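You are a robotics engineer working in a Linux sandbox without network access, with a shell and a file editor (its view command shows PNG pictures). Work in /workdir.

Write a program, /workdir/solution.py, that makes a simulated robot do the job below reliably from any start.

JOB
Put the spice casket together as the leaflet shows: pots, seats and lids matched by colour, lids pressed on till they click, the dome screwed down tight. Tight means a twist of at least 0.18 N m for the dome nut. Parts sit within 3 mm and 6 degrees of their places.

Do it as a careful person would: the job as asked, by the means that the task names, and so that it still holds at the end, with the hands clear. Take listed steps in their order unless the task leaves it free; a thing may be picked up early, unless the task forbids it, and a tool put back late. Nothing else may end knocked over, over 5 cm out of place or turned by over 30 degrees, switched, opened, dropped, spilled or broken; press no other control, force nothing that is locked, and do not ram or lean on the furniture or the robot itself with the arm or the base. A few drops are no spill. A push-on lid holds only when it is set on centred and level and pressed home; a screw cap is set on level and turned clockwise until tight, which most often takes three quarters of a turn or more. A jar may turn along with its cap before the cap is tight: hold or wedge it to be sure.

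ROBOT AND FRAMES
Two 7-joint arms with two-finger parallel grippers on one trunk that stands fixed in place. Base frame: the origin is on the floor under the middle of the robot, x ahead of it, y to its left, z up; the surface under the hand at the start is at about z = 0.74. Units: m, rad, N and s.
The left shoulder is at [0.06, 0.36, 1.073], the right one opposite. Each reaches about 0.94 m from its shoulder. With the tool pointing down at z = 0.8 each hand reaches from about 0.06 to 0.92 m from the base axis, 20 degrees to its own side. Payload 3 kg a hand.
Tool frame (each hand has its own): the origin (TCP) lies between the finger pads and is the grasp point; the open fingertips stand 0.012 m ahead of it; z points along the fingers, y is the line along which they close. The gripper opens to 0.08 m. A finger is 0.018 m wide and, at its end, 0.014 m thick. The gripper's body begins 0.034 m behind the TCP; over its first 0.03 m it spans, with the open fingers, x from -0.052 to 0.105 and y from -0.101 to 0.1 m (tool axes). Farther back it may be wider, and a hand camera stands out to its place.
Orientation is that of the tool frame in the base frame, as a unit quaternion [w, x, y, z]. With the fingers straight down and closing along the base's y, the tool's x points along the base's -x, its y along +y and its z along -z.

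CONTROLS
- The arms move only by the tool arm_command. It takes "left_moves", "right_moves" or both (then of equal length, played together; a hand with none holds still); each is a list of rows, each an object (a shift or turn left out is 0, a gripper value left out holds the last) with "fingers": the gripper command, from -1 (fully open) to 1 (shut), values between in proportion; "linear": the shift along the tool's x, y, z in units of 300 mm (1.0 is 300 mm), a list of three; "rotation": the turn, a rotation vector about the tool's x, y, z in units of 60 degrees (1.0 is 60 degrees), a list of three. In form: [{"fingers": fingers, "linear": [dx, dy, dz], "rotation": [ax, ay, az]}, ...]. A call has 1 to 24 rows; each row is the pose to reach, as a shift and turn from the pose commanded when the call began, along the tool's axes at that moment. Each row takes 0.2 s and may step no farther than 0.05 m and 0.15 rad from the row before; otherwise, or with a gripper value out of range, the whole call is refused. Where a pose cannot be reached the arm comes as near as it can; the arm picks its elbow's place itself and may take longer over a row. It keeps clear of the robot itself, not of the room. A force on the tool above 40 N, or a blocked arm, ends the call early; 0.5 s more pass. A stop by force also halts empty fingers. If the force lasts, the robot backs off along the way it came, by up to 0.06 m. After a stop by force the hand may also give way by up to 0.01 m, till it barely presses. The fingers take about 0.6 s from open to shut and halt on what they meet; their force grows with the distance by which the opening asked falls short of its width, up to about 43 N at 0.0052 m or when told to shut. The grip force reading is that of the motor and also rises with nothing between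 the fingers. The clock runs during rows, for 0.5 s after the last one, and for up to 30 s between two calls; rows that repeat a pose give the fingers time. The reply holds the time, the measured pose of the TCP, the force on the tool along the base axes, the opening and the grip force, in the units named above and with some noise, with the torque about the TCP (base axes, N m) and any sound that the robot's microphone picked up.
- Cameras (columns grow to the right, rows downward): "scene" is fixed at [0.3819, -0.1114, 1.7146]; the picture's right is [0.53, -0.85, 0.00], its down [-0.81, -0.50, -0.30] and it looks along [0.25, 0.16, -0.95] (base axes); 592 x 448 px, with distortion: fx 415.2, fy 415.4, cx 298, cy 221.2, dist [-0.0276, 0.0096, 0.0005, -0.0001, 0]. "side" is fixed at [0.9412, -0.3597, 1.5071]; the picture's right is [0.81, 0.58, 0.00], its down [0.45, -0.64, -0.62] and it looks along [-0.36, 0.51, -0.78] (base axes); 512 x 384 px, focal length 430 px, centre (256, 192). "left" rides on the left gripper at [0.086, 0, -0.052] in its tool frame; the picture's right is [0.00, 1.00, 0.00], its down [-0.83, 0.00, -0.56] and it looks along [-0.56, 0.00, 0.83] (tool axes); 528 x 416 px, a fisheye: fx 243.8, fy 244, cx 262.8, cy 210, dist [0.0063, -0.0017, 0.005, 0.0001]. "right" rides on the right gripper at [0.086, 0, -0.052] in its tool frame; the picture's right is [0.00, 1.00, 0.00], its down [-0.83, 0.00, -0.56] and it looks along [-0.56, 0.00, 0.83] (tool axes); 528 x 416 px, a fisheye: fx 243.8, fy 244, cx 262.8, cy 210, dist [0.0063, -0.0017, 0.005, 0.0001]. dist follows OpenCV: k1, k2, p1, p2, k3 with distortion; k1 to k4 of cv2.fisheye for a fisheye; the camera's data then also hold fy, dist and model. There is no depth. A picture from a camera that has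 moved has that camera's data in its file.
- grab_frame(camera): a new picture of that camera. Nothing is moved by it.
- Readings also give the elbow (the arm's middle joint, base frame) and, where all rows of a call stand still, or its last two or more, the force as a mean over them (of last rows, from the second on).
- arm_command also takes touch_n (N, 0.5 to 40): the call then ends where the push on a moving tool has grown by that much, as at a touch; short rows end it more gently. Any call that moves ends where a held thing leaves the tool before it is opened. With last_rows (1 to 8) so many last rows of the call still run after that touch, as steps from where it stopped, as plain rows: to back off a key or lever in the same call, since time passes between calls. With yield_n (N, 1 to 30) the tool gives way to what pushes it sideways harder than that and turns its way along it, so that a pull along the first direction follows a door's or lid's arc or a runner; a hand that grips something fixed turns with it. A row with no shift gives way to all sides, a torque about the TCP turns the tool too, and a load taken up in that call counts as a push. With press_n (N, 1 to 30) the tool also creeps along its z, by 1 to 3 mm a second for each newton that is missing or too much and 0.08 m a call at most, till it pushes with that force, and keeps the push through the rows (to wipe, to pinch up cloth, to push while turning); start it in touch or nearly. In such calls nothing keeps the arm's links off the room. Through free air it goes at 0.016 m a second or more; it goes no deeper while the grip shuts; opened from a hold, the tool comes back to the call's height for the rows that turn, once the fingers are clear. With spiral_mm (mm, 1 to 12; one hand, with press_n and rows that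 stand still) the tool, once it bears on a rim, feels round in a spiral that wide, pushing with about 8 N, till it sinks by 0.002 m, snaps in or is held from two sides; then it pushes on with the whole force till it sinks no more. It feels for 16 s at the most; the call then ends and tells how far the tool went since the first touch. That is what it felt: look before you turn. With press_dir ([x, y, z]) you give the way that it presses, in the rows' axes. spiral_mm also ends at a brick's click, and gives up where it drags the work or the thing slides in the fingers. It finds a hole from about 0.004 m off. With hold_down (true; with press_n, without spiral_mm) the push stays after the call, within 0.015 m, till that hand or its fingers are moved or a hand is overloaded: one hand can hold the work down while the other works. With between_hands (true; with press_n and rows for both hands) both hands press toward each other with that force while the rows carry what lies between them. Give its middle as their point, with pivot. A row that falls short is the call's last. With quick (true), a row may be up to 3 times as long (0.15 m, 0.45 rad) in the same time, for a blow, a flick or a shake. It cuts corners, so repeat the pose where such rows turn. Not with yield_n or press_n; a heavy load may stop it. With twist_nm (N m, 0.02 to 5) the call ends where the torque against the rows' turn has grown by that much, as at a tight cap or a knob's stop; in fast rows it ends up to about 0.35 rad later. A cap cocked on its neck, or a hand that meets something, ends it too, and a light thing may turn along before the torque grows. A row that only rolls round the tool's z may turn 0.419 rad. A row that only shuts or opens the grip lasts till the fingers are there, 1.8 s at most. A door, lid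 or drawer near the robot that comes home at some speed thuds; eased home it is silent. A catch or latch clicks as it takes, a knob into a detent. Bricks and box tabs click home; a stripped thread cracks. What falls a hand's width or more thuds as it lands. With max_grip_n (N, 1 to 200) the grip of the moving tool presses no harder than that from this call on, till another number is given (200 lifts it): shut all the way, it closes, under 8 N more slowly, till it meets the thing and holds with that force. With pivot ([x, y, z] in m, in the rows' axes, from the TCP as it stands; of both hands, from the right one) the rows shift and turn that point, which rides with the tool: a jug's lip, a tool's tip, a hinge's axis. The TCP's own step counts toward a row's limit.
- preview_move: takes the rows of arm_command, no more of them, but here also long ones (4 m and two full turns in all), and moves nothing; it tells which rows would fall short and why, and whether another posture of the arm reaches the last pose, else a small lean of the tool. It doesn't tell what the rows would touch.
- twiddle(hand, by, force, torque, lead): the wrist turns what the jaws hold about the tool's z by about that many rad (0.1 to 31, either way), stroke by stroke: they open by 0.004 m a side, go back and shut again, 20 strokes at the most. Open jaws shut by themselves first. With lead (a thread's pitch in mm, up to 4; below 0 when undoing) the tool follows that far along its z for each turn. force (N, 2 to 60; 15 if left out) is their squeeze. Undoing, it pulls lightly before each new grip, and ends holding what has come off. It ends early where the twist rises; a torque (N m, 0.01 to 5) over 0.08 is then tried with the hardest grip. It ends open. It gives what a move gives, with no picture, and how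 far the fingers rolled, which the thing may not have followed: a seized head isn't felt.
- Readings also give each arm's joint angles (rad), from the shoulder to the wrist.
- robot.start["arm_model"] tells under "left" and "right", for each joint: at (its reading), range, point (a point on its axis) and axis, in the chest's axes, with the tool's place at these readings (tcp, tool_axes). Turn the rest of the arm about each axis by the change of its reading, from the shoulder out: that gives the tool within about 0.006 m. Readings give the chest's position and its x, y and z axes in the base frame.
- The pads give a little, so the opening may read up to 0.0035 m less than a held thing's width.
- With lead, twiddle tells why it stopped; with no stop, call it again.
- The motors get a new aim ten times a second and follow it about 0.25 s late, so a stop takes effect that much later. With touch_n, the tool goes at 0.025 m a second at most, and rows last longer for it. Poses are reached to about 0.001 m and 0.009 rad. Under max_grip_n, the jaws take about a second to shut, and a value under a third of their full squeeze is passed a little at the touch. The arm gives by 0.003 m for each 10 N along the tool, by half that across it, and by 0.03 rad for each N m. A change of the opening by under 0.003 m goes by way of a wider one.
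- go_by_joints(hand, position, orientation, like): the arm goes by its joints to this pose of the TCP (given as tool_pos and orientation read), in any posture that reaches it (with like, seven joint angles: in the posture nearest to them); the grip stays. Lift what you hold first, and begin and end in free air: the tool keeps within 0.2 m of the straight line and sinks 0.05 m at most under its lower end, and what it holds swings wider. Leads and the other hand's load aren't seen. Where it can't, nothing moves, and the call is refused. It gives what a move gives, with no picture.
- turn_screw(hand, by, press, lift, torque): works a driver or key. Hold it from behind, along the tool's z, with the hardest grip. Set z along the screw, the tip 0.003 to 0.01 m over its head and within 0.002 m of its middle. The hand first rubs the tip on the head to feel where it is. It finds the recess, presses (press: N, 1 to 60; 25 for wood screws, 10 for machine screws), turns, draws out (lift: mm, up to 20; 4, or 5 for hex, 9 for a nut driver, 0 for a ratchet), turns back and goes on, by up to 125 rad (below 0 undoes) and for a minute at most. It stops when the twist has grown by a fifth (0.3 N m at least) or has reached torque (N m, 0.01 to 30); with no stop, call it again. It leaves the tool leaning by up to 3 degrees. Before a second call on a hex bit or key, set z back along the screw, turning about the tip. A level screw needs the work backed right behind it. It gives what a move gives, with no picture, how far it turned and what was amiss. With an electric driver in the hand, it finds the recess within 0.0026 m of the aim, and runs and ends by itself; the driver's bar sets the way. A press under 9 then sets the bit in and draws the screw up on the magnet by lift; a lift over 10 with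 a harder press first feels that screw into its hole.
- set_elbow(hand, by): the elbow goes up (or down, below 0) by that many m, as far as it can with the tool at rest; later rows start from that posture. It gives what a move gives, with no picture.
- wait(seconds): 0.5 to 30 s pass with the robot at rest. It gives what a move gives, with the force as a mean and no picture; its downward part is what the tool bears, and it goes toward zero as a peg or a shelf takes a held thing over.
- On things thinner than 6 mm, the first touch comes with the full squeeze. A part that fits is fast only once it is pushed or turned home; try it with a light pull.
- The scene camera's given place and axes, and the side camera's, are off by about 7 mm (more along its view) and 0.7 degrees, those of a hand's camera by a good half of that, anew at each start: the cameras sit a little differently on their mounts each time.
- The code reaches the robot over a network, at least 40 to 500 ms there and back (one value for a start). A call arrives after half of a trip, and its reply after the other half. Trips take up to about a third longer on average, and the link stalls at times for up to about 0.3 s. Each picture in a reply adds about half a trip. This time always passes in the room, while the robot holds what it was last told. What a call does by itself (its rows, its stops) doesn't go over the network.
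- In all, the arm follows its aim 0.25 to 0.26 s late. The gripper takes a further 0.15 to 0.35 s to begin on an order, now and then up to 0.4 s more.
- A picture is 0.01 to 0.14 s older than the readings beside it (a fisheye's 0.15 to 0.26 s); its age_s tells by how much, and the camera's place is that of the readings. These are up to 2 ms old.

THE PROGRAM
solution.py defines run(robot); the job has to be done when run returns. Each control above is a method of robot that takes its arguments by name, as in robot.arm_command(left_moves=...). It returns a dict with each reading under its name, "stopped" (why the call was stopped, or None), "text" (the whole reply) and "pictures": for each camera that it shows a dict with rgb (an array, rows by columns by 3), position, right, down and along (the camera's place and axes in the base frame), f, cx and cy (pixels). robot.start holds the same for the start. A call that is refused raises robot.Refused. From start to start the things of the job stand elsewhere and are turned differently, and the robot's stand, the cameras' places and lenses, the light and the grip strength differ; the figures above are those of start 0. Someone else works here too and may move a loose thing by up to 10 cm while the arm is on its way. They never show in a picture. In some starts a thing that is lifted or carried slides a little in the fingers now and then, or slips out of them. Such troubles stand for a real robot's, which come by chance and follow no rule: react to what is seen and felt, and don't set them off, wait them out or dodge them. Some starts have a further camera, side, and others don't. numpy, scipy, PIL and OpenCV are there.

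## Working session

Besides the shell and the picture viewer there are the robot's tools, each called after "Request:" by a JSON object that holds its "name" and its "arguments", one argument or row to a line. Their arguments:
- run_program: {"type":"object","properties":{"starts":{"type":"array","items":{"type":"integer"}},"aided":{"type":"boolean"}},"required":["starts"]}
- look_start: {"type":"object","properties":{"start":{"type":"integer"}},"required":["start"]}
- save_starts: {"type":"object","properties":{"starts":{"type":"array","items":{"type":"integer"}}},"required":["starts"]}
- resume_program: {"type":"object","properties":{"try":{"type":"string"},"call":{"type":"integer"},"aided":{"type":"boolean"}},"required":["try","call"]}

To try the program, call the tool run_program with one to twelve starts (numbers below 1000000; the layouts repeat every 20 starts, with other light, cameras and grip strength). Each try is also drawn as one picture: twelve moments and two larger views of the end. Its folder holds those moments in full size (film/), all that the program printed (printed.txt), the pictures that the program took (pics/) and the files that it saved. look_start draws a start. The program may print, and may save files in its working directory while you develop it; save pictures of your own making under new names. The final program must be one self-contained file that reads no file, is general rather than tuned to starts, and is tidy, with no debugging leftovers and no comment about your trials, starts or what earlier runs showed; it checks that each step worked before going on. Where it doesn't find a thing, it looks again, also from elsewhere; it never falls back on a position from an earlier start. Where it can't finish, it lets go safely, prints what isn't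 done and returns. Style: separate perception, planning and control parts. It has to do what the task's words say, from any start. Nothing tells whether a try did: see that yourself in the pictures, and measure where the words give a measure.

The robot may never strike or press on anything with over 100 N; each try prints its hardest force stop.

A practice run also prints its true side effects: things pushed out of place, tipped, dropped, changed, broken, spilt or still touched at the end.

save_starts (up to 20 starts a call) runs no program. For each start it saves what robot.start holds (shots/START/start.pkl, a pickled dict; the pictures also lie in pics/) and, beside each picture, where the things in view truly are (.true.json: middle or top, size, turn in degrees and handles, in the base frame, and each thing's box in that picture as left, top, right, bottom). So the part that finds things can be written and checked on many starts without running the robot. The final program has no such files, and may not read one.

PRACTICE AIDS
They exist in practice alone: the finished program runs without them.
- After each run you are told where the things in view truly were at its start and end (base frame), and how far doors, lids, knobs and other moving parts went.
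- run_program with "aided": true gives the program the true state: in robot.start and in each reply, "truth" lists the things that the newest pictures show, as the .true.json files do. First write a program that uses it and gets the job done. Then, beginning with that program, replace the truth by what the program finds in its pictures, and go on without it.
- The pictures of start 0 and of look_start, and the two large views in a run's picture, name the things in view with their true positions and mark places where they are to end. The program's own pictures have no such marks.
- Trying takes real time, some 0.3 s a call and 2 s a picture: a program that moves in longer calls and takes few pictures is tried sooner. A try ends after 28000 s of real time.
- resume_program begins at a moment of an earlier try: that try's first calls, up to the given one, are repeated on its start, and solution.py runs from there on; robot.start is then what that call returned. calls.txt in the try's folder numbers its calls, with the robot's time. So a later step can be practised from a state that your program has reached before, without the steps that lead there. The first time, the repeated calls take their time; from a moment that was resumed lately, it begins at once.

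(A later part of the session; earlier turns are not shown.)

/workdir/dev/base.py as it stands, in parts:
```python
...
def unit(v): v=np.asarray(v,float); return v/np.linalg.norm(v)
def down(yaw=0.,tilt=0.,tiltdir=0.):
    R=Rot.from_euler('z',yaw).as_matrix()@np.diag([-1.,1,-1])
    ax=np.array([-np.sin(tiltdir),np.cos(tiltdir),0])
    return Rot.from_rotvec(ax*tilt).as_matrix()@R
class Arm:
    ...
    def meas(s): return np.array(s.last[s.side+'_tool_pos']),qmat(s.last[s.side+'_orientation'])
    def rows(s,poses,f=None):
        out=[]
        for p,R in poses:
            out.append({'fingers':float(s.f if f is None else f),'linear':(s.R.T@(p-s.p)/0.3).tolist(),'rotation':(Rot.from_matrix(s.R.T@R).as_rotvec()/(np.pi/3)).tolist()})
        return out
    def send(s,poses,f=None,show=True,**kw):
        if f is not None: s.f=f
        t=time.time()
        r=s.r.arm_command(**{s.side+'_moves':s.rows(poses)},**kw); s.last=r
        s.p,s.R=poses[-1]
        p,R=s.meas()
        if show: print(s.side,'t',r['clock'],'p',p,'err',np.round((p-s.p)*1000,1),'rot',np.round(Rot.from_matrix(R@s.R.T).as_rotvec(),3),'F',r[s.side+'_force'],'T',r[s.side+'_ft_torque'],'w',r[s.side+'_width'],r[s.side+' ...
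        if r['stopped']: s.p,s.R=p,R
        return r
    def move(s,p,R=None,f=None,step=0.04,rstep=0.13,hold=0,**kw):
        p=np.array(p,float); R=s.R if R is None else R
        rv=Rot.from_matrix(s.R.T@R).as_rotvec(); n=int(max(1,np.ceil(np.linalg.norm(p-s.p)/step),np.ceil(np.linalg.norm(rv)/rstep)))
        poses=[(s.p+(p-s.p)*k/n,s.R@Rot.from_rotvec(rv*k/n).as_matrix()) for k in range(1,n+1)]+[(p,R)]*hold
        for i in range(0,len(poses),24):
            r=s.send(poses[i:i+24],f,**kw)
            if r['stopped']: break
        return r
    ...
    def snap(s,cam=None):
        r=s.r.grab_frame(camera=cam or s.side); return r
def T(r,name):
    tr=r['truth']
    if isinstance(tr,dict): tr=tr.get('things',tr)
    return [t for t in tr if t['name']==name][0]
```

```bash
cd /workdir; ls -R runs/002_start0 | head -80; cut -c1-700 runs/002_start0/printed.txt | head -70; head -20 runs/002_start0/calls.txt | cut -c1-300
```

```text
runs/002_start0:
calls.txt
film
film.png
pics
printed.txt
solution.py

runs/002_start0/film:
00_0s.png
01_5s.png
02_11s.png
03_18s.png
04_23s.png
05_28s.png
06_28s.png
07_34s.png
08_39s.png
09_45s.png
10_45s.png
11_46s.png

runs/002_start0/pics:
000_left.json
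000_left.png
000_right.json
000_right.png
000_scene.json
000_scene.png
000_side.json
000_side.png
002_left.json
002_left.png
004_left.json
004_left.png
006_left.json
006_left.png
009_left.json
009_left.png
011_left.json
011_left.png
015_left.json
015_left.png
019_left.json
019_left.png
024_right.json
024_right.png
028_right.json
028_right.png
033_right.json
033_right.png
039_right.json
039_right.png
040_side.json
040_side.png
041_scene.json
041_scene.png
<class 'list'> [{'name': 'casket dish', 'centre': [0.682, 0.192, 0.807], 'size': [0.154, 0.154, 0.11], 'yaw': -90.0, 'tilt': 0, 'foot_top_z': [0.752, 0.862]}, {'name': 'red spice pot', 'centre': [0.762, 0.057, 0.771], 'size': [0.044, 0.044, 0.038], 'yaw': -90.0, 'tilt': 0, 'foot_top_z': [0.752, 0.79]}, {'name': 'green spice pot', 'centre': [0.533, -0.064, 0.759], 'size': [0.044, 0.044, 0.038], 'yaw': -45.0, 'tilt': 0, 'foot_top_z': [0.74, 0.778]}, {'name': 'blue spice pot', 'centre': [0.538, 0.097, 0.759], 'size': [0.044, 0.044, 0.038], 'yaw': -157.0, 'tilt': 0, 'foot_top_z': [0.74, 0.778]}, {'name': 'white 
left t 1.5 p [0.6604 0.1899 0.9318] err [ 0.4 -2.1  1.8] rot [0.002 0.    0.002] F [0.6, -0.5, 0.5] T [-0.05, 0.02, 0.02] w 0.0799 0.0 stop None [] | 
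clock: 1.5
left_tool_pos: [0.6604, 0.1899, 0.9318]
left_orientation: [0.0, -0.001, 1.0, 0.001]
left_force: [0.6, -0.5, 0.5]
left_ft_torque: [-0.05, 0.02, 0.02]
left_width: 0.0799
left_grasp_force: 0.0
left_joint angles: [0.159, 0.389, 0.126, 1.916, -0.065, 0.84, 0.319]
left_elbow: [0.2542, 0.3216, 1.3345]
right_tool_pos: [0.4674, -0.2255, 1.0785]
right_orientation: [0.0, 0.0, 1.0, 0.0]
right_force: [-0.2, 0.9, -0.3]
right_ft_torque: [0.02, 0.0, 0.01]
right_width: 0.0801
right_grasp_force: 0.1
right_joint angles: [0.176, -0.367, 0.133, 2.436, 0.054, 1.07, 0.274]
right_elbow: [0.0214, -0.3579, 1.3969]
left joints allow a turn about the tool's z of: [4.538, -1.92]
chest position: [-0.0002, 0.0, 1.0731]
chest axes: [[1.0, -0.0001, 0.0002], [0.0001, 1.0, -0.0001], [-0.0002, 0.0001, 1.0]]
dict_keys(['stopped', 'text', 'clock', 'left_tool_pos', 'left_orientation', 'left_force', 'left_ft_torque', 'left_width', 'left_grasp_force', 'left_joint angles', 'left_elbow', 'right_tool_pos', 'right_orientation', 'right_force', 'right_ft_torque', 'right_width', 'right_grasp_force', 'right_joint angles', 'right_elbow', "left joints allow a turn about the tool's z of", 'chest position', 'chest axes', 'truth', 'pictures'])
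taken
dict_keys(['stopped', 'text', 'taken', 'truth', 'pictures'])
left t 3.0 p [0.7209 0.1933 0.9007] err [0.9 1.3 0.7] rot [0.    0.002 0.002] F [-0.6, -0.5, 0.1] T [0.03, 0.01, 0.01] w 0.0799 0.0 stop None [] | 
left t 4.9 p [0.6006 0.1938 0.8992] err [ 0.6  1.8 -0.8] rot [-0.003 -0.007  0.005] F [0.5, 0.8, -0.7] T [0.0, 0.0, -0.02] w 0.0799 0.1 stop None [] | 
left t 7.3 p [0.5615 0.1919 0.8205] err [ 1.5 -0.1  0.5] rot [0.003 0.002 0.003] F [0.7, 0.2, -1.2] T [0.02, 0.01, -0.04] w 0.0799 0.1 stop None [] | 
left t 8.8 p [0.5607 0.21   0.8247] err [   0.7 -169.   -15.3] rot [0.005 0.002 0.004] F [-0.2, -0.1, 0.1] T [0.04, 0.01, 0.02] w 0.0799 0.1 stop None [] | 
left t 11.1 p [0.6014 0.2111 0.9035] err [   1.4 -167.9  -16.5] rot [0.002 0.006 0.   ] F [0.1, -0.9, -0.5] T [0.01, 0.0, 0.02] w 0.0799 0.2 stop None [] | 
left t 12.4 p [0.7035 0.2113 0.8815] err [   3.5 -167.7  -18.5] rot [ 0.004  0.008 -0.   ] F [0.4, 0.5, -0.1] T [0.03, -0.03, -0.02] w 0.0799 0.1 stop None [] | 
left t 15.4 p [0.6996 0.0321 0.9795] err [  -0.4 -167.9  -20.5] rot [0.002 0.004 0.002] F [-0.6, 1.0, 0.6] T [0.01, 0.03, -0.03] w 0.0799 0.0 stop None [] | 
left t 17.5 p [0.7012 0.0304 0.9617] err [   1.2 -169.6  -18.3] rot [0.003 0.006 0.003] F [0.1, 0.3, 0.1] T [0.01, -0.05, 0.0] w 0.0799 0.1 stop None [] | 
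left t 20.6 p [0.604  0.1811 0.9827] err [   4.  -168.9  -17.3] rot [-0.002  0.004  0.006] F [0.3, -0.2, 0.6] T [0.0, 0.0, 0.0] w 0.0799 0.0 stop None [] | 
right t 22.7 p [ 0.5975 -0.0212  0.9499] err [-2.5 -1.2 -0.1] rot [ 0.008 -0.002  0.006] F [-2.1, -3.6, 1.9] T [0.53, -0.1, 0.15] w 0.0801 0.0 stop None [] | 
right t 24.2 p [ 0.5968 -0.0187  0.8204] err [-3.2  1.3  0.4] rot [0. 0. 0.] F [-0.2, 0.6, -0.2] T [-0.01, -0.06, -0.01] w 0.0801 0.1 stop None [] | 
right t 26.5 p [ 0.7101 -0.179   0.901 ] err [-2.9  1.   1. ] rot [0.002 0.002 0.002] F [-0.3, 0.1, 0.5] T [-0.02, -0.02, 0.01] w 0.0801 0.1 stop None [] | 
right t 28.0 p [ 0.7134 -0.1797  0.8003] err [0.4 0.3 0.3] rot [0.    0.    0.002] F [-1.0, -0.1, 0.9] T [0.01, 0.0, 0.03] w 0.0801 0.0 stop None [] | 
right t 29.7 p [ 0.7134 -0.1804  0.9014] err [ 0.4 -0.4  1.4] rot [0. 0. 0.] F [-0.3, -0.4, -0.6] T [-0.02, 0.0, 0.01] w 0.0801 0.1 stop None [] | 
right t 33.6 p [ 0.4506 -0.0044  0.9004] err [ 0.6 -4.4  0.4] rot [-0.003 -0.002 -0.003] F [-0.6, -0.5, -0.2] T [0.02, -0.02, 0.02] w 0.0801 0.0 stop None [] | 
right t 35.7 p [ 0.4465 -0.0012  0.7888] err [-3.5 -1.2 -1.2] rot [-0.002 -0.002 -0.001] F [1.0, 0.2, -0.6] T [0.0, -0.01, 0.02] w 0.0801 0.0 stop None [] | 
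right t 39.0 p [ 0.4982 -0.1508  1.0001] err [-1.8 -0.8  0.1] rot [-0.004  0.    -0.002] F [0.0, -0.5, -0.3] T [0.01, 0.0, 0.01] w 0.0801 0.0 stop None [] | 
left t 40.9 p [ 0.5534 -0.0219  0.9789] err [   3.4 -171.9  -21.1] rot [0.004 0.002 0.   ] F [-0.5, 0.6, 0.9] T [0.02, 0.02, -0.02] w 0.0799 0.0 stop None [] | 
right t 44.4 p [ 0.5501 -0.105   1.0177] err [ 0.1 -5.  -2.3] rot [ 0.042  0.001 -0.009] F [-3.3, -17.4, -8.0] T [1.26, -0.07, -0.2] w 0.0801 0.0 stop None [] | 
1 1.5 s arm_command
2 1.7 s grab_frame
3 3.0 s arm_command
4 3.2 s grab_frame
5 4.9 s arm_command
6 5.1 s grab_frame
7 7.3 s arm_command
8 7.5 s grab_frame
9 8.8 s arm_command
10 9.0 s grab_frame
11 11.1 s arm_command
12 12.4 s arm_command
13 12.6 s grab_frame
14 15.4 s arm_command
15 17.5 s arm_command
16 17.8 s grab_frame
17 20.6 s arm_command
18 22.7 s arm_command
19 24.2 s arm_command
20 24.4 s grab_frame
```

View /workdir/runs/002_start0/film.png

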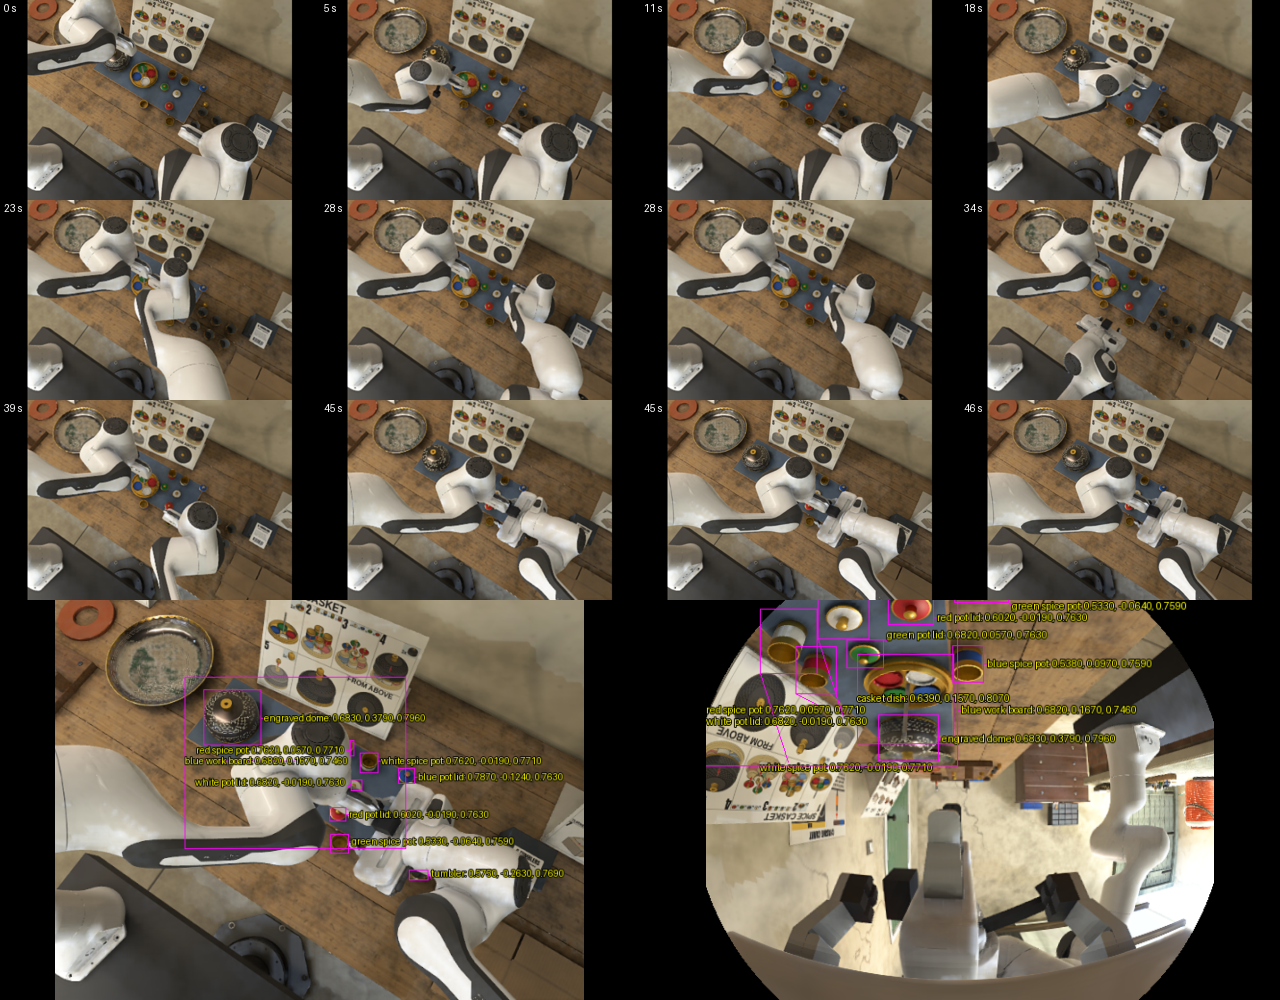

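```bash
cd /workdir; cat > mont.py <<'E'
import sys,cv2,numpy as np,os
# mont.py out cols scale files...
out,cols,sc=sys.argv[1],int(sys.argv[2]),float(sys.argv[3])
ims=[]
for f in sys.argv[4:]:
    im=cv2.imread(f)
    if 'left' in os.path.basename(f) or 'right' in os.path.basename(f): im=im[::-1,::-1]
    im=cv2.resize(im,(int(528*sc),int(416*sc)),interpolation=cv2.INTER_CUBIC if sc>=1 else cv2.INTER_AREA)
    cv2.putText(im,os.path.basename(f)[:-4],(5,20),0,0.6,(0,255,255),2); ims.append(im)
while len(ims)%cols: ims.append(np.zeros_like(ims[0]))
cv2.imwrite(out,np.vstack([np.hstack(ims[i:i+cols]) for i in range(0,len(ims),cols)]))
E
P=runs/002_start0/pics; python3 mont.py v/a.png 2 1.7 $P/002_left.png $P/004_left.png $P/006_left.png $P/009_left.png;  python3 mont.py v/b.png 2 1.7 $P/019_left.png $P/024_right.png $P/028_right.png $P/033_right.png
```

```text
(no output)
```

View /workdir/v/a.png

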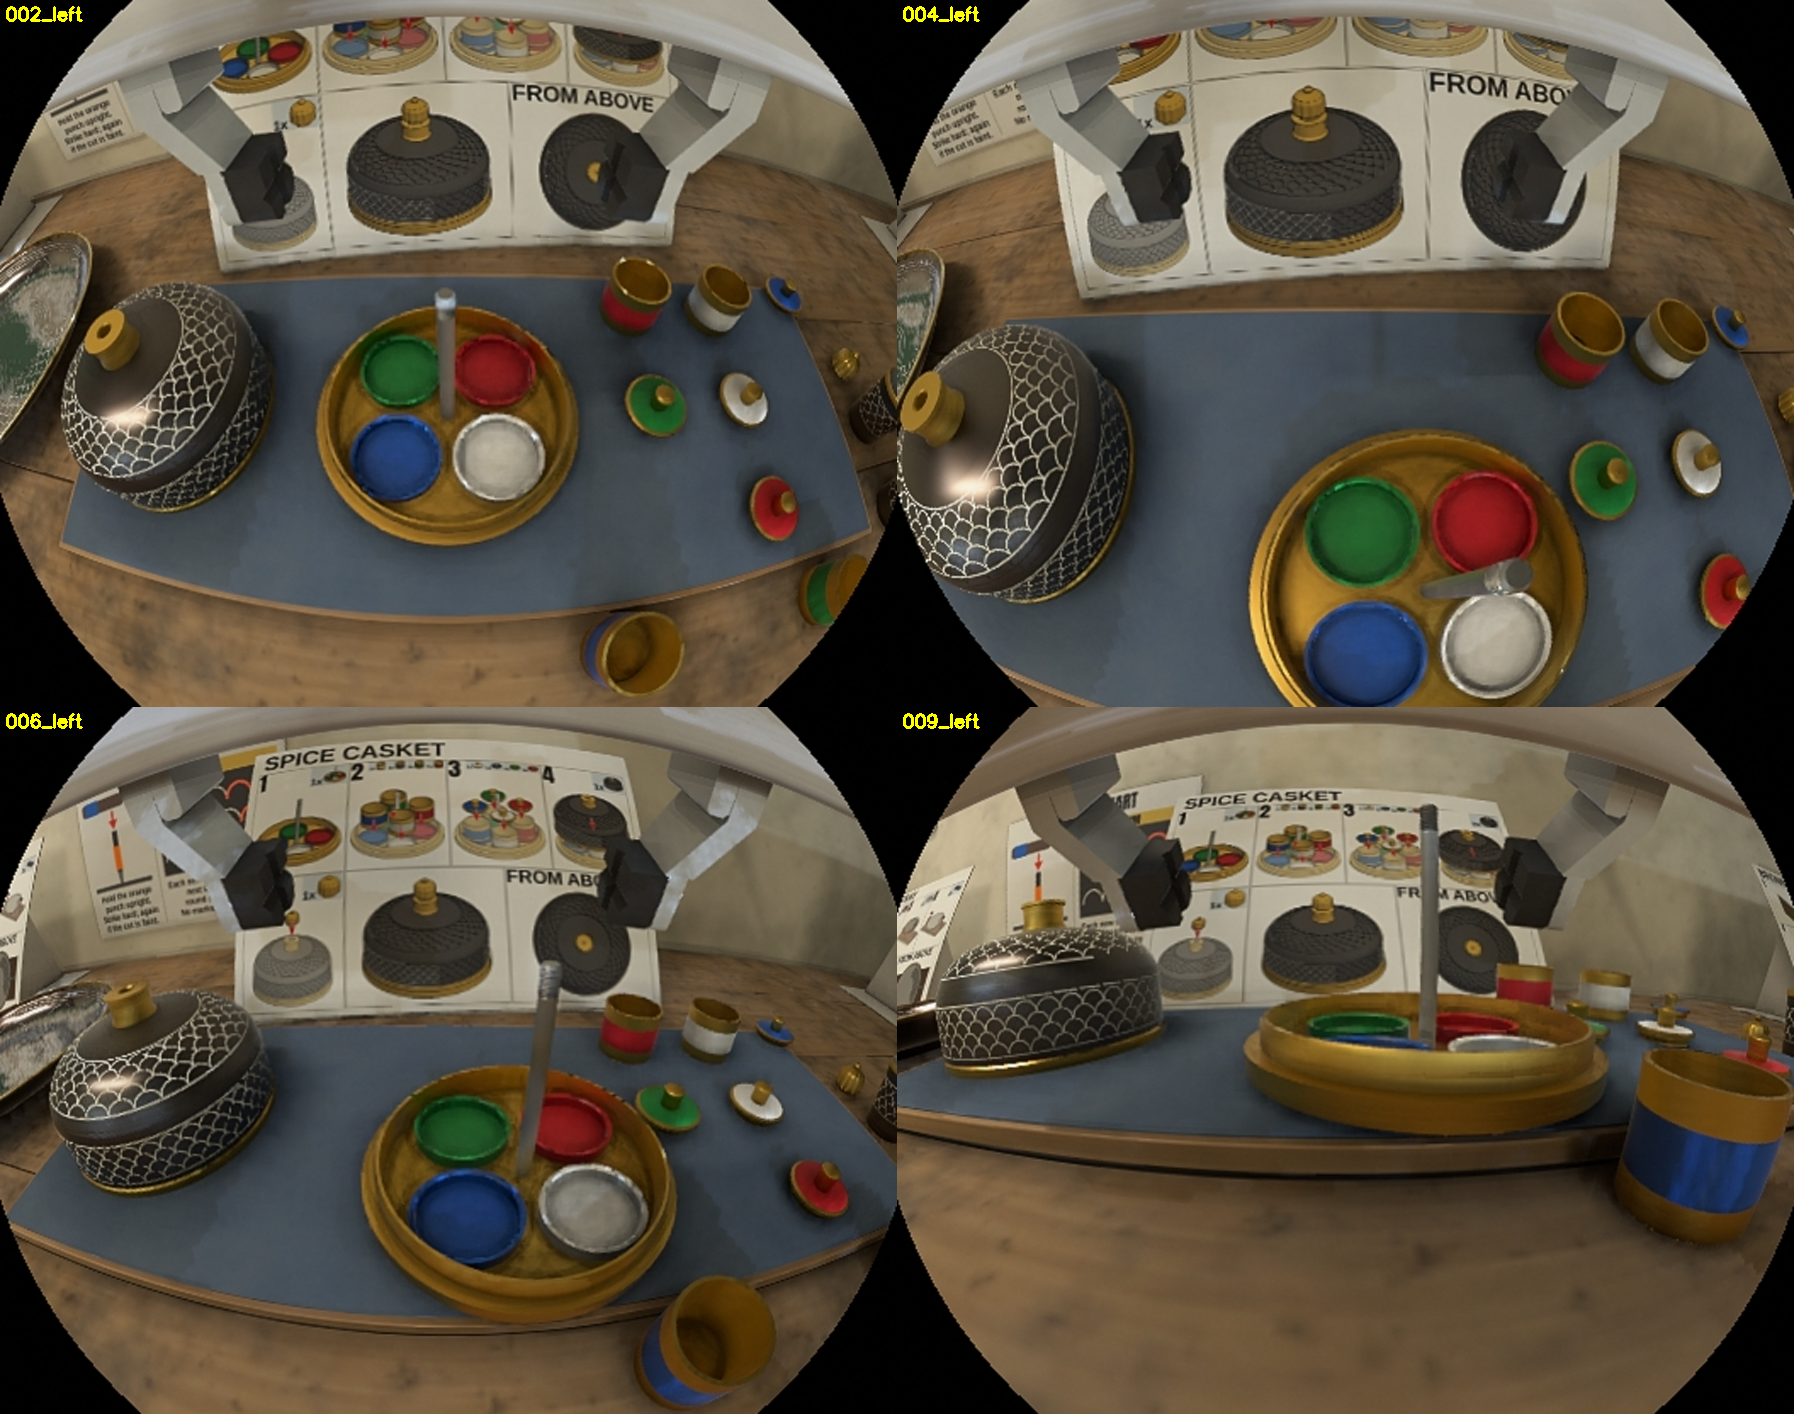

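View /workdir/v/b.png

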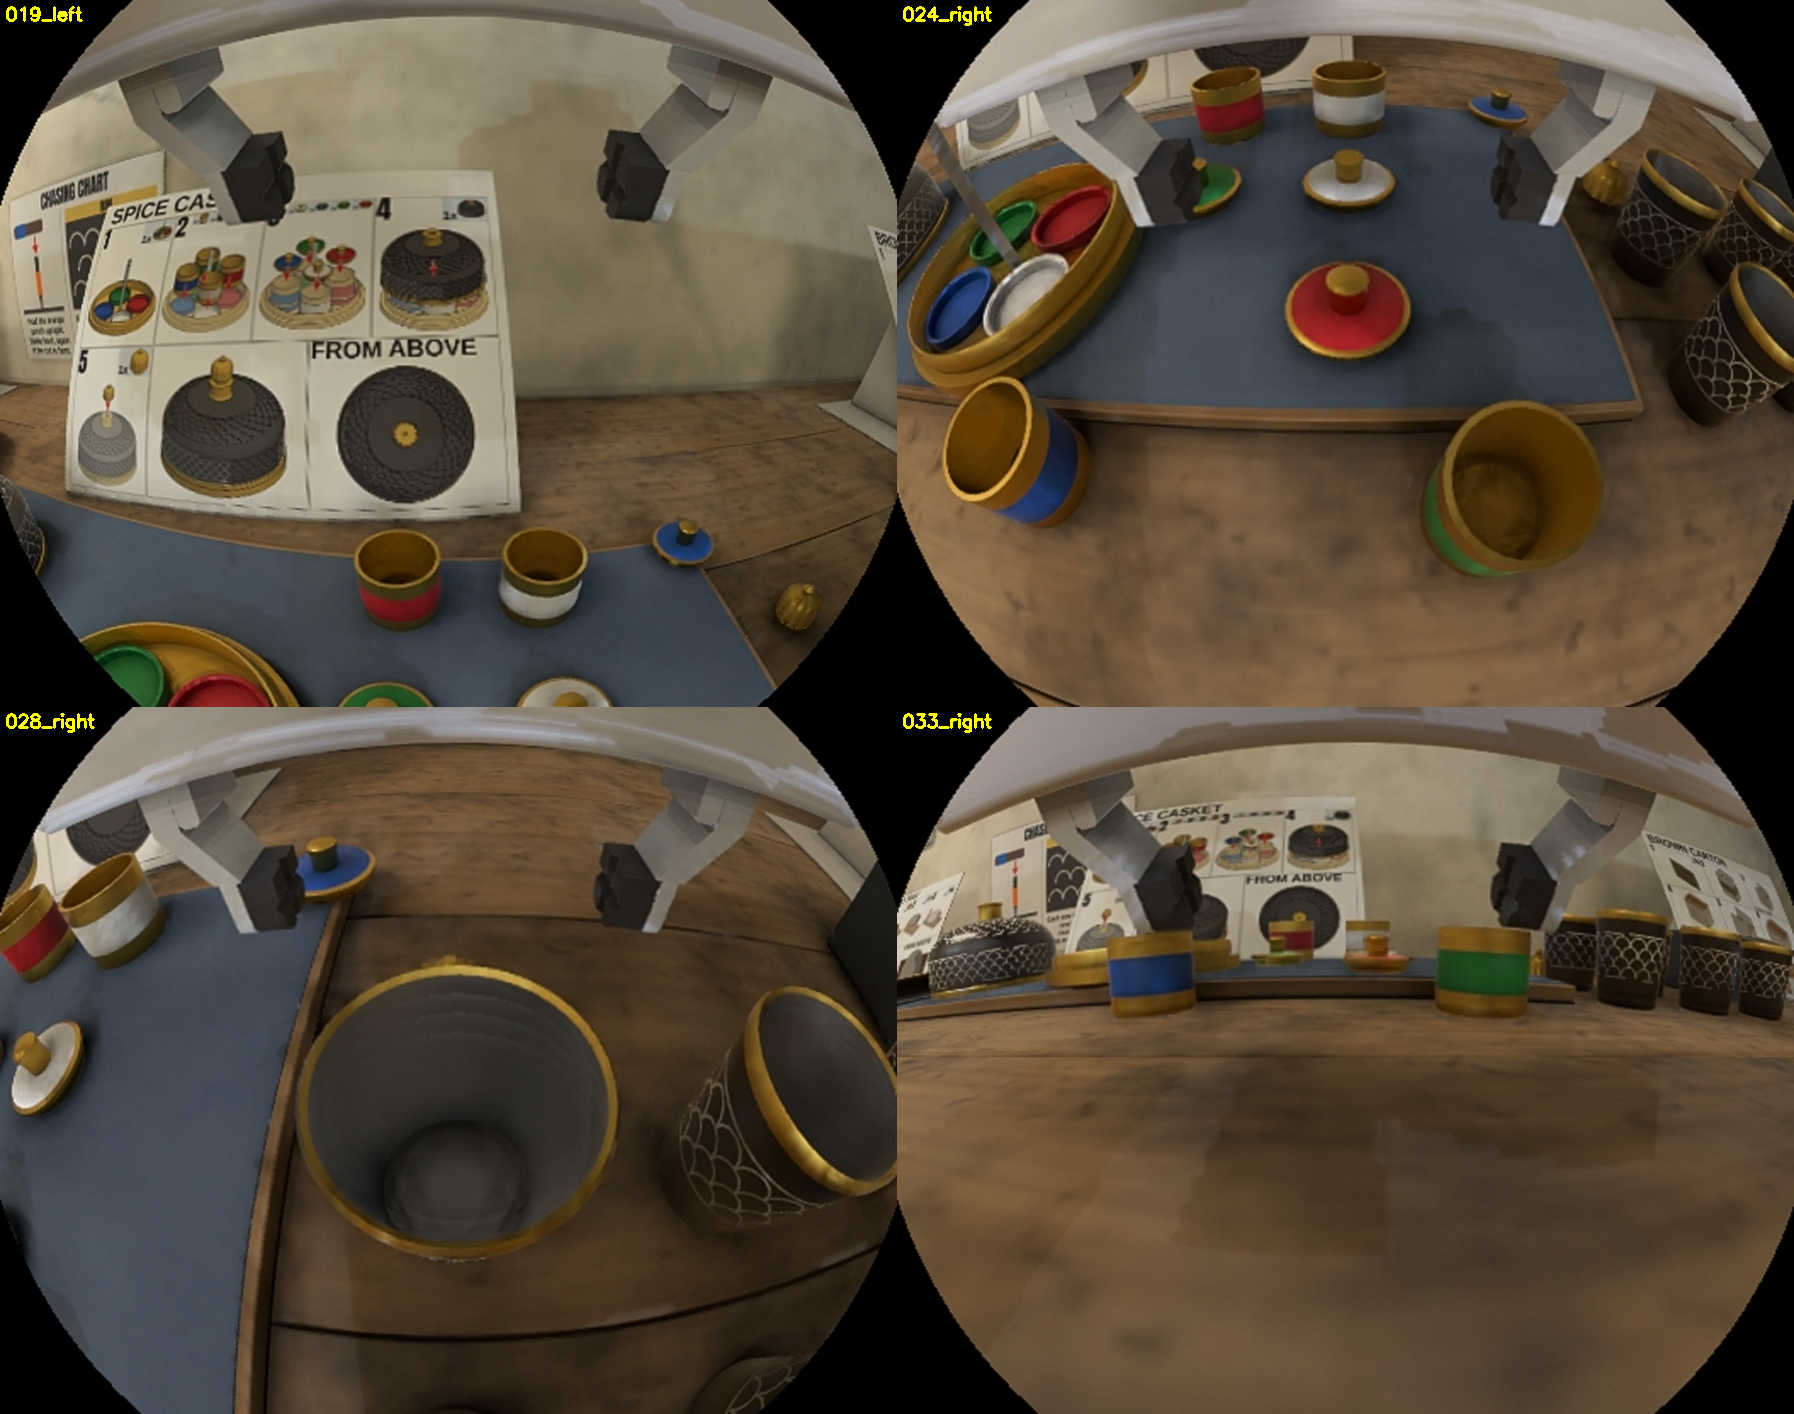

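```bash
cd /workdir; python3 - <<'E'
s=open('dev/base.py').read()
s=s.replace("r['text'].split('clock')[0][:400])","extra(r))")
s+='''
def extra(r):
    return ' / '.join(l for l in r['text'].split('\\n') if not l.startswith(('clock','left_','right_','chest','left joints','right joints')))
'''
open('dev/base.py','w').write(s)
E
cat > dev/e2.py <<'E'
def run(robot):
    L=Arm(robot,'left'); R=Arm(robot,'right')
    r=L.move([0.66,0.192,0.93],down())
    L.move([0.72,0.192,0.90],down())
    L.move([0.60,0.192,0.90],down(0,-0.4,0))
    r=L.move([0.56,0.192,0.82],down(0,-0.7,0)); print(r['text'])
    pv=robot.preview_move(left_moves=L.rows([(np.array([0.56,0.379,0.84]),L.R)])); print(pv)
    r=L.move([0.56,0.379,0.84],down(0,-0.7,0)); print(r['text'])
    L.p,L.R=L.meas()
    L.move([0.56,0.2,1.0],down())
    L.move([0.55,0.15,1.05],down(0.))
    R.move([0.55,-0.15,1.0],down(np.pi/2,-0.9,np.pi/2)); R.snap()
    L.move([0.55,0.15,1.05],down(np.pi/2)); R.snap()
    L.move([0.55,0.15,1.05],down(np.pi/4),f=1); R.snap();L.snap()
    L.move([0.55,0.15,1.05],down(-np.pi/2),f=0); R.snap();L.snap()
    L.move([0.55,0.15,1.05],down(-np.pi/2),f=-1)
    L.move([0.55,0.10,1.00],down(0),f=-1); R.snap()
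E
cat dev/base.py dev/e2.py > solution.py
```

```text
(no output)
```

Request:
{"name": "run_program", "arguments": {
  "starts": [0],
  "aided": true
}}

```text
start 0: the program ran to its end; ended at 32 s after 21 calls; force stops 0; side effects: none; picture: runs/003_start0/film.png
truly, at the start (base frame, m): casket dish middle [0.682, 0.192, 0.807], turned -90.0 degrees; red spice pot middle [0.762, 0.057, 0.771], turned -90.0 degrees; green spice pot middle [0.533, -0.064, 0.759], turned -45.0 degrees; blue spice pot middle [0.538, 0.097, 0.759], turned -157.0 degrees; white spice pot middle [0.762, -0.019, 0.771], turned -90.0 degrees; engraved dome middle [0.683, 0.379, 0.796], turned -90.0 degrees; red pot lid middle [0.602, -0.019, 0.763], turned -90.0 degrees; green pot lid middle [0.682, 0.057, 0.763], turned -90.0 degrees; blue pot lid middle [0.787, -0.124, 0.763], turned 96.0 degrees; white pot lid middle [0.682, -0.019, 0.763], turned -90.0 degrees; dome nut middle [0.713, -0.18, 0.755], turned -70.0 degrees; blue work board middle [0.682, 0.167, 0.746], turned -90.0 degrees; tumbler middle [0.575, -0.263, 0.769], turned -90.0 degrees; tumbler middle [0.575, -0.182, 0.769], turned -90.0 degrees; tumbler middle [0.575, -0.344, 0.769], turned -90.0 degrees; casket leaflet middle [0.935, 0.194, 0.873], turned -85.0 degrees
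truly, at the end (base frame, m): casket dish middle [0.682, 0.192, 0.807], turned -90.0 degrees; red spice pot middle [0.762, 0.057, 0.771], turned -90.0 degrees; green spice pot middle [0.533, -0.064, 0.759], turned -45.0 degrees; blue spice pot middle [0.538, 0.097, 0.759], turned -157.0 degrees; white spice pot middle [0.762, -0.019, 0.771], turned -90.0 degrees; engraved dome middle [0.683, 0.379, 0.796], turned -90.0 degrees; red pot lid middle [0.602, -0.019, 0.763], turned -90.0 degrees; green pot lid middle [0.682, 0.057, 0.763], turned -90.0 degrees; blue pot lid middle [0.787, -0.124, 0.763], turned 96.0 degrees; white pot lid middle [0.682, -0.019, 0.763], turned -90.0 degrees; dome nut middle [0.713, -0.18, 0.755], turned -70.0 degrees; tumbler middle [0.575, -0.182, 0.769], turned -90.0 degrees; tumbler middle [0.656, -0.182, 0.769], turned -90.0 degrees; tumbler middle [0.575, -0.263, 0.769], turned -90.0 degrees; tumbler middle [0.656, -0.263, 0.769], turned -90.0 degrees; blue work board middle [0.682, 0.167, 0.746], turned -90.0 degrees
.005]}], 'pictures': {}}
left t 7.8 p [0.5607 0.2102 0.8247] err [   0.7 -168.8  -15.3] rot [ 0.006 -0.     0.   ] F [-0.1, -0.3, 0.1] T [0.03, 0.01, 0.0] w 0.0799 0.1 stop None [] | left hand out of reach, approached as far as the arm can: row 1 (row 1: joint 6 at its end (1 is at the shoulder); short by 0.02 m and 0.0 rad)
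clock: 7.8
left_tool_pos: [0.5607, 0.2102, 0.8247]
left_orientation: [0.343, 0.001, 0.939, 0.003]
left_force: [-0.1, -0.3, 0.1]
left_ft_torque: [0.03, 0.01, 0.0]
left_width: 0.0799
left_grasp_force: 0.1
left_joint angles: [1.086, 0.646, -0.719, 2.59, -0.052, -0.572, 0.654]
left_elbow: [0.2201, 0.1707, 1.2855]
left hand out of reach, approached as far as the arm can: row 1 (row 1: joint 6 at its end (1 is at the shoulder); short by 0.02 m and 0.0 rad)
right_tool_pos: [0.4676, -0.2253, 1.0783]
right_orientation: [0.0, -0.001, 1.0, 0.0]
right_force: [-0.8, -0.3, 0.8]
right_ft_torque: [0.01, 0.01, -0.01]
right_width: 0.0801
right_grasp_force: 0.0
right_joint angles: [0.178, -0.367, 0.133, 2.435, 0.054, 1.07, 0.274]
right_elbow: [0.0214, -0.3579, 1.3969]
left joints allow a turn about the tool's z of: [4.363, -1.745]
chest position: [-0.0, -0.0001, 1.0731]
chest axes: [[1.0, 0.0, 0.0], [0.0, 1.0, 0.0001], [0.0, -0.0001, 1.0]]
left t 9.8 p [0.5617 0.2029 0.9988] err [ 1.7  2.9 -1.2] rot [-0.006  0.    -0.   ] F [0.3, 0.4, 0.8] T [0.01, 0.0, 0.03] w 0.0799 0.1 stop None [] | 
left t 11.0 p [0.5515 0.1511 1.0487] err [ 1.5  1.1 -1.3] rot [-0.004  0.     0.002] F [0.3, 0.4, 0.0] T [-0.05, 0.01, -0.03] w 0.0799 0.1 stop None [] | 
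right t 14.5 p [ 0.5491 -0.1497  0.9993] err [-0.9  0.3 -0.7] rot [ 0.003 -0.004  0.004] F [-0.2, 0.4, 0.6] T [-0.01, -0.02, 0.04] w 0.0801 0.0 stop None [] | 
left t 18.2 p [0.5508 0.1497 1.0489] err [ 0.8 -0.3 -1.1] rot [-0.007  0.004  0.003] F [0.6, -0.8, 1.1] T [0.02, 0.0, 0.0] w 0.0799 0.1 stop None [] | 
left t 20.7 p [0.5513 0.1507 1.0485] err [ 1.3  0.7 -1.5] rot [-0.007  0.001 -0.001] F [0.1, -0.3, -1.0] T [-0.01, 0.04, 0.0] w 0.0004 27.8 stop None [] | 
left t 25.9 p [0.5514 0.1508 1.049 ] err [ 1.4  0.8 -1. ] rot [-0.     0.003 -0.006] F [0.2, 0.8, 0.0] T [0.01, -0.01, 0.02] w 0.04 0.0 stop None [] | 
left t 27.9 p [0.5513 0.1506 1.049 ] err [ 1.3  0.6 -1. ] rot [-0.001  0.004 -0.001] F [1.0, 0.9, 0.3] T [-0.02, 0.01, -0.02] w 0.0799 0.0 stop None [] | 
left t 31.3 p [0.5509 0.1002 0.9989] err [ 0.9  0.2 -1.1] rot [-0.004  0.002  0.004] F [-0.8, 1.1, 0.0] T [-0.02, -0.05, -0.02] w 0.0799 0.0 stop None [] |
```

```bash
cd /workdir; P=runs/003_start0/pics; ls $P | grep png | tr '\n' ' '; python3 mont.py v/a.png 3 1.25 $(ls $P/0[01]*_right.png $P/02*_right.png| grep -v 000_) $(ls $P/01*_left.png | head -1); grep -n "preview\|'text'" runs/003_start0/printed.txt | cut -c1-900
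```

```text
000_left.png 000_right.png 000_scene.png 000_side.png 012_right.png 014_right.png 017_right.png 018_left.png 021_right.png 022_left.png 026_right.png 25:{'stopped': None, 'text': 'left hand would fall short: row 1 (row 1: joint 6 at its end (1 is at the shoulder); short by 0.171 m and 0.0 rad; another posture of the arm reaches the last pose)', 'left hand would fall short': 'row 1 (row 1: joint 6 at its end (1 is at the shoulder); short by 0.171 m and 0.0 rad; another posture of the arm reaches the last pose)', 'truth': [{'name': 'casket dish', 'centre': [0.682, 0.192, 0.807], 'size': [0.154, 0.154, 0.11], 'yaw': -90.0, 'tilt': 0, 'foot_top_z': [0.752, 0.862]}, {'name': 'red spice pot', 'centre': [0.762, 0.057, 0.771], 'size': [0.044, 0.044, 0.038], 'yaw': -90.0, 'tilt': 0, 'foot_top_z': [0.752, 0.79]}, {'name': 'green spice pot', 'centre': [0.533, -0.064, 0.759], 'size': [0.044, 0.044, 0.038], 'yaw': -45.0, 'tilt': 0, 'foot_top_z': [0.74, 0.778]}, {'name': 'blue spice pot', 'centre': [0.538, 0.097, 0.759], 'size': [0.044, 0.044, 0.03
```

View /workdir/v/a.png

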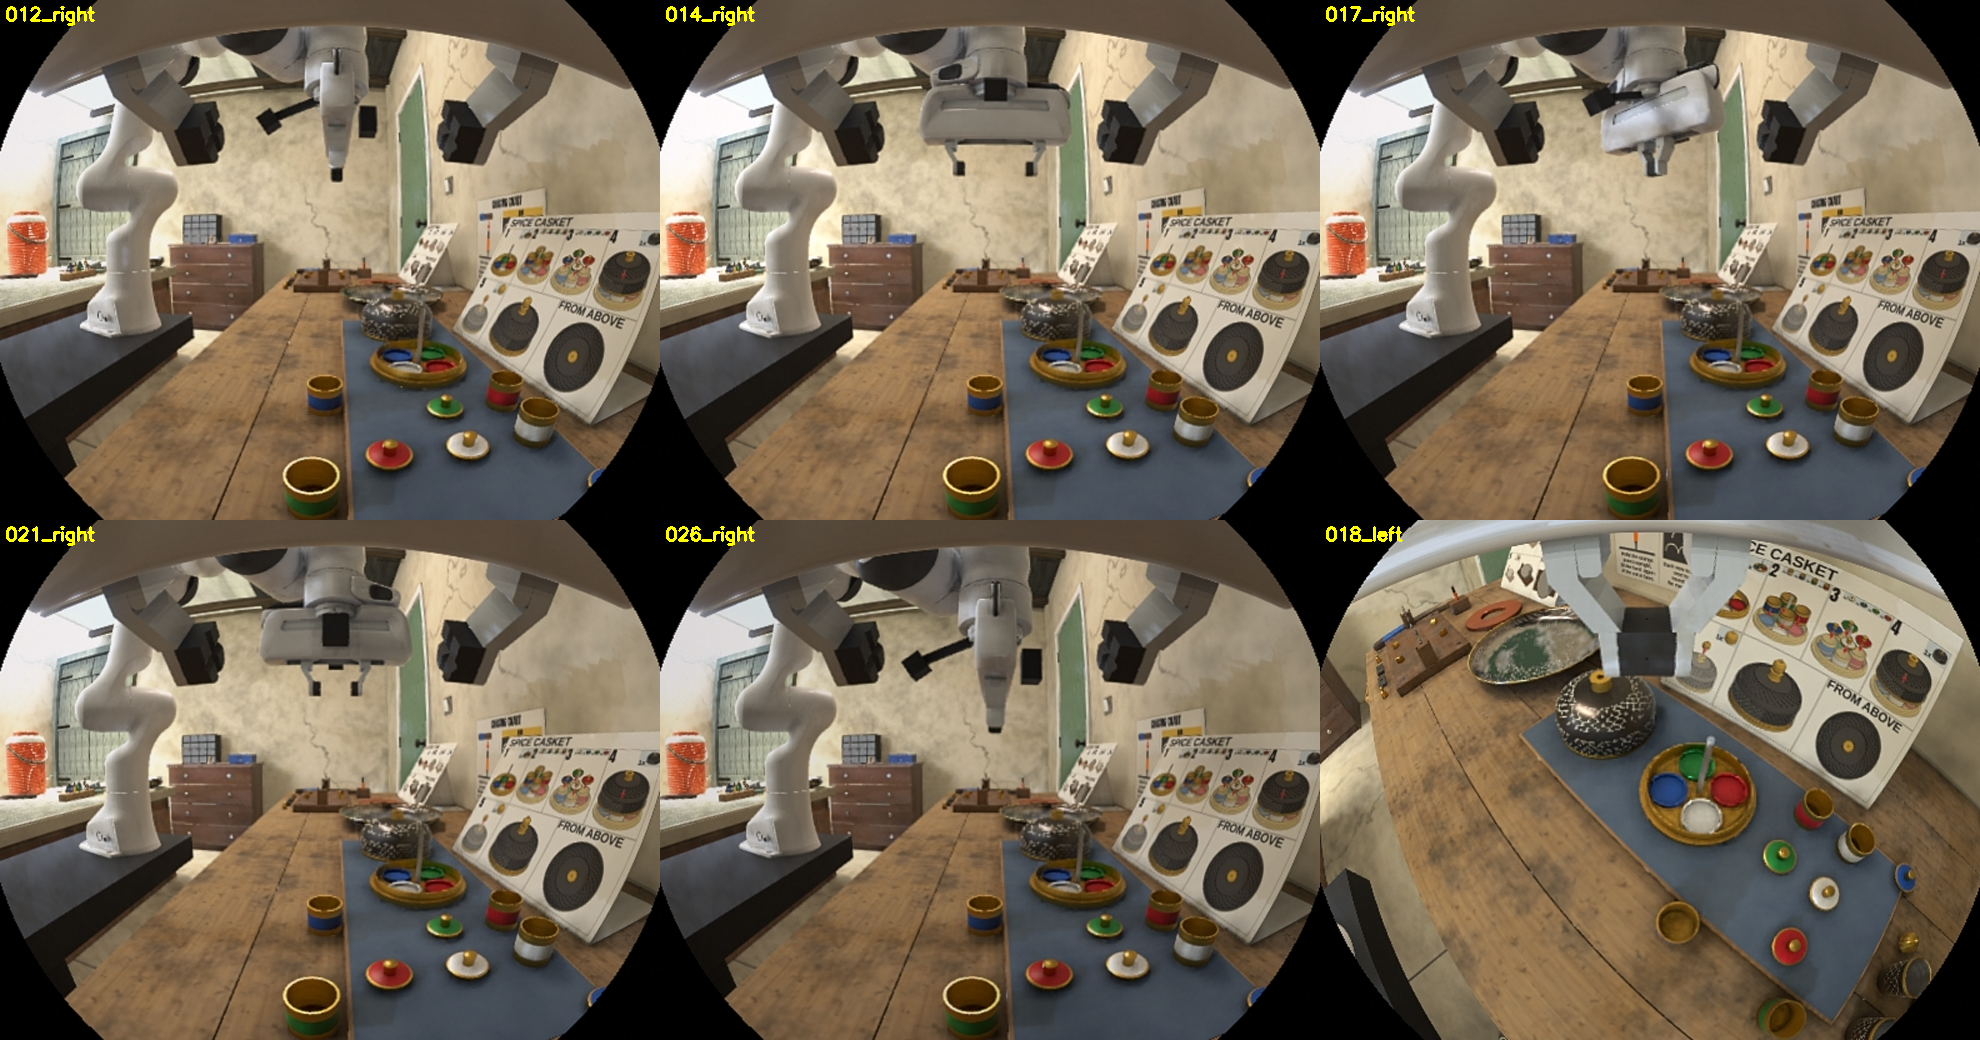

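```bash
cd /workdir; cat >> dev/base.py <<'E'
CAM=np.array([0.086,0,-0.052]); ALONG=unit([-0.5627,0,0.8266])
def Ry(a): return Rot.from_euler('y',a).as_matrix()
def Rz(a): return Rot.from_euler('z',a).as_matrix()
def ori(yaw,pitch=0.,roll=0.):
    "pitch>0: fingers point forward (away from the camera side)"
    return Rz(yaw)@Ry(-pitch)@Rot.from_euler('x',roll).as_matrix()@np.diag([-1.,1,-1])
def viewpose(target,dist,yaw,pitch=0.,roll=0.):
    R=ori(yaw,pitch,roll); c=np.array(target)-R@ALONG*dist
    return c-R@CAM,R
LOG=[]
def shot(A,cam=None,tag=''):
    w=A.r.wait(seconds=0.5); A.last=w
    r=A.r.grab_frame(camera=cam or A.side)
    pic=r['pictures'][cam or A.side]
    LOG.append(dict(cam=cam or A.side,tag=tag,pic=pic,truth=r.get('truth'),read={k:v for k,v in w.items() if k not in('truth','pictures','text')}))
    return r
def dump(name='log.pkl'): pickle.dump(LOG,open(name,'wb'))
E
cat > dev/e3.py <<'E'
def run(robot):
    L=Arm(robot,'left'); R=Arm(robot,'right')
    R.move([0.4,-0.45,1.05],down())
    c=np.array(T(robot.start,'casket dish')['centre']); c[2]=0.76
    for d,yaw,pitch in [(0.33,0,-0.3),(0.3,0.8,-0.3),(0.3,-0.8,-0.3),(0.28,-1.6,-0.3),(0.3,-1.6,0.1),(0.3,-0.5,0.2),(0.3,0.5,0.1),(0.26,0,-0.55),(0.22,0,0),(0.22,-0.9,0),(0.22,0.9,0)]:
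        p,Rm=viewpose(c,d,yaw,pitch); p[2]=max(p[2],0.89)
        L.move(p,Rm,show=False); shot(L,tag='cal')
    # settling and fine corrections
    tgt=np.array([0.6,0.0,0.88])
    L.move([0.6,0.0,0.93],down(),show=False)
    L.move(tgt,down())
    for k in range(3):
        w=robot.wait(seconds=0.5); L.last=w; print('wait',np.round((L.meas()[0]-tgt)*1000,1),w['left_orientation'])
    for k in range(4):
        p,Rm=L.meas(); L.move(L.p+(tgt-p),down()@Rm.T@L.R,hold=1,show=False); print('corr',np.round((L.meas()[0]-tgt)*1000,1),L.last['left_orientation'])
    for k in range(6):
        L.move(L.p+[0.0003,0,0],hold=1,show=False); print('step',np.round((L.meas()[0]-tgt)*1000,1),L.last['left_orientation'])
    for k in range(6):
        L.move(L.p+[0,0,-0.005],step=0.002,hold=1,show=False); print('down',np.round((L.meas()[0]-tgt)*1000,1),L.last['left_orientation'])
    L.move([0.55,0.1,0.95],down(),show=False)
    # low side views
    d=np.array(T(LOG[-1],'casket dish')['centre']); o=np.array(T(robot.start,'engraved dome')['centre'])
    for tg in (d,o):
        L.move([tg[0]-0.10,tg[1],0.92],ori(0,0.3),show=False); shot(L,tag='side')
        L.move([tg[0]-0.10,tg[1],0.84],ori(0,0.45)); shot(L,tag='side')
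        L.move([tg[0]-0.095,tg[1],0.80],ori(0,0.45)); shot(L,tag='side')
        L.move([tg[0]-0.10,tg[1],0.92],ori(0,0.3),show=False)
        L.move([tg[0]+0.06,tg[1],0.89],ori(0,0.),show=False); shot(L,tag='top')
        L.move([tg[0]-0.0,tg[1],0.89],ori(0,0.),show=False); shot(L,tag='top')
        L.move([tg[0]-0.10,tg[1],0.92],ori(0,0.3),show=False)
    L.move([0.45,0.45,1.05],down(),show=False)
    c=np.array([0.66,-0.1,0.76])
    R.move([0.6,-0.1,1.0],down(),show=False)
    for d,yaw,pitch in [(0.33,0,-0.3),(0.3,0.8,-0.3),(0.3,-0.8,-0.3),(0.28,0,-0.55),(0.28,1.6,-0.3),(0.3,1.6,0.1),(0.3,0.5,0.2),(0.3,-0.5,0.1),(0.22,0,0),(0.22,-0.9,0),(0.22,0.9,0)]:
        p,Rm=viewpose(c,d,yaw,pitch); p[2]=max(p[2],0.89)
        R.move(p,Rm,show=False); shot(R,tag='cal')
    dump()
E
cat dev/base.py dev/e3.py > solution.py
```

```text
(no output)
```

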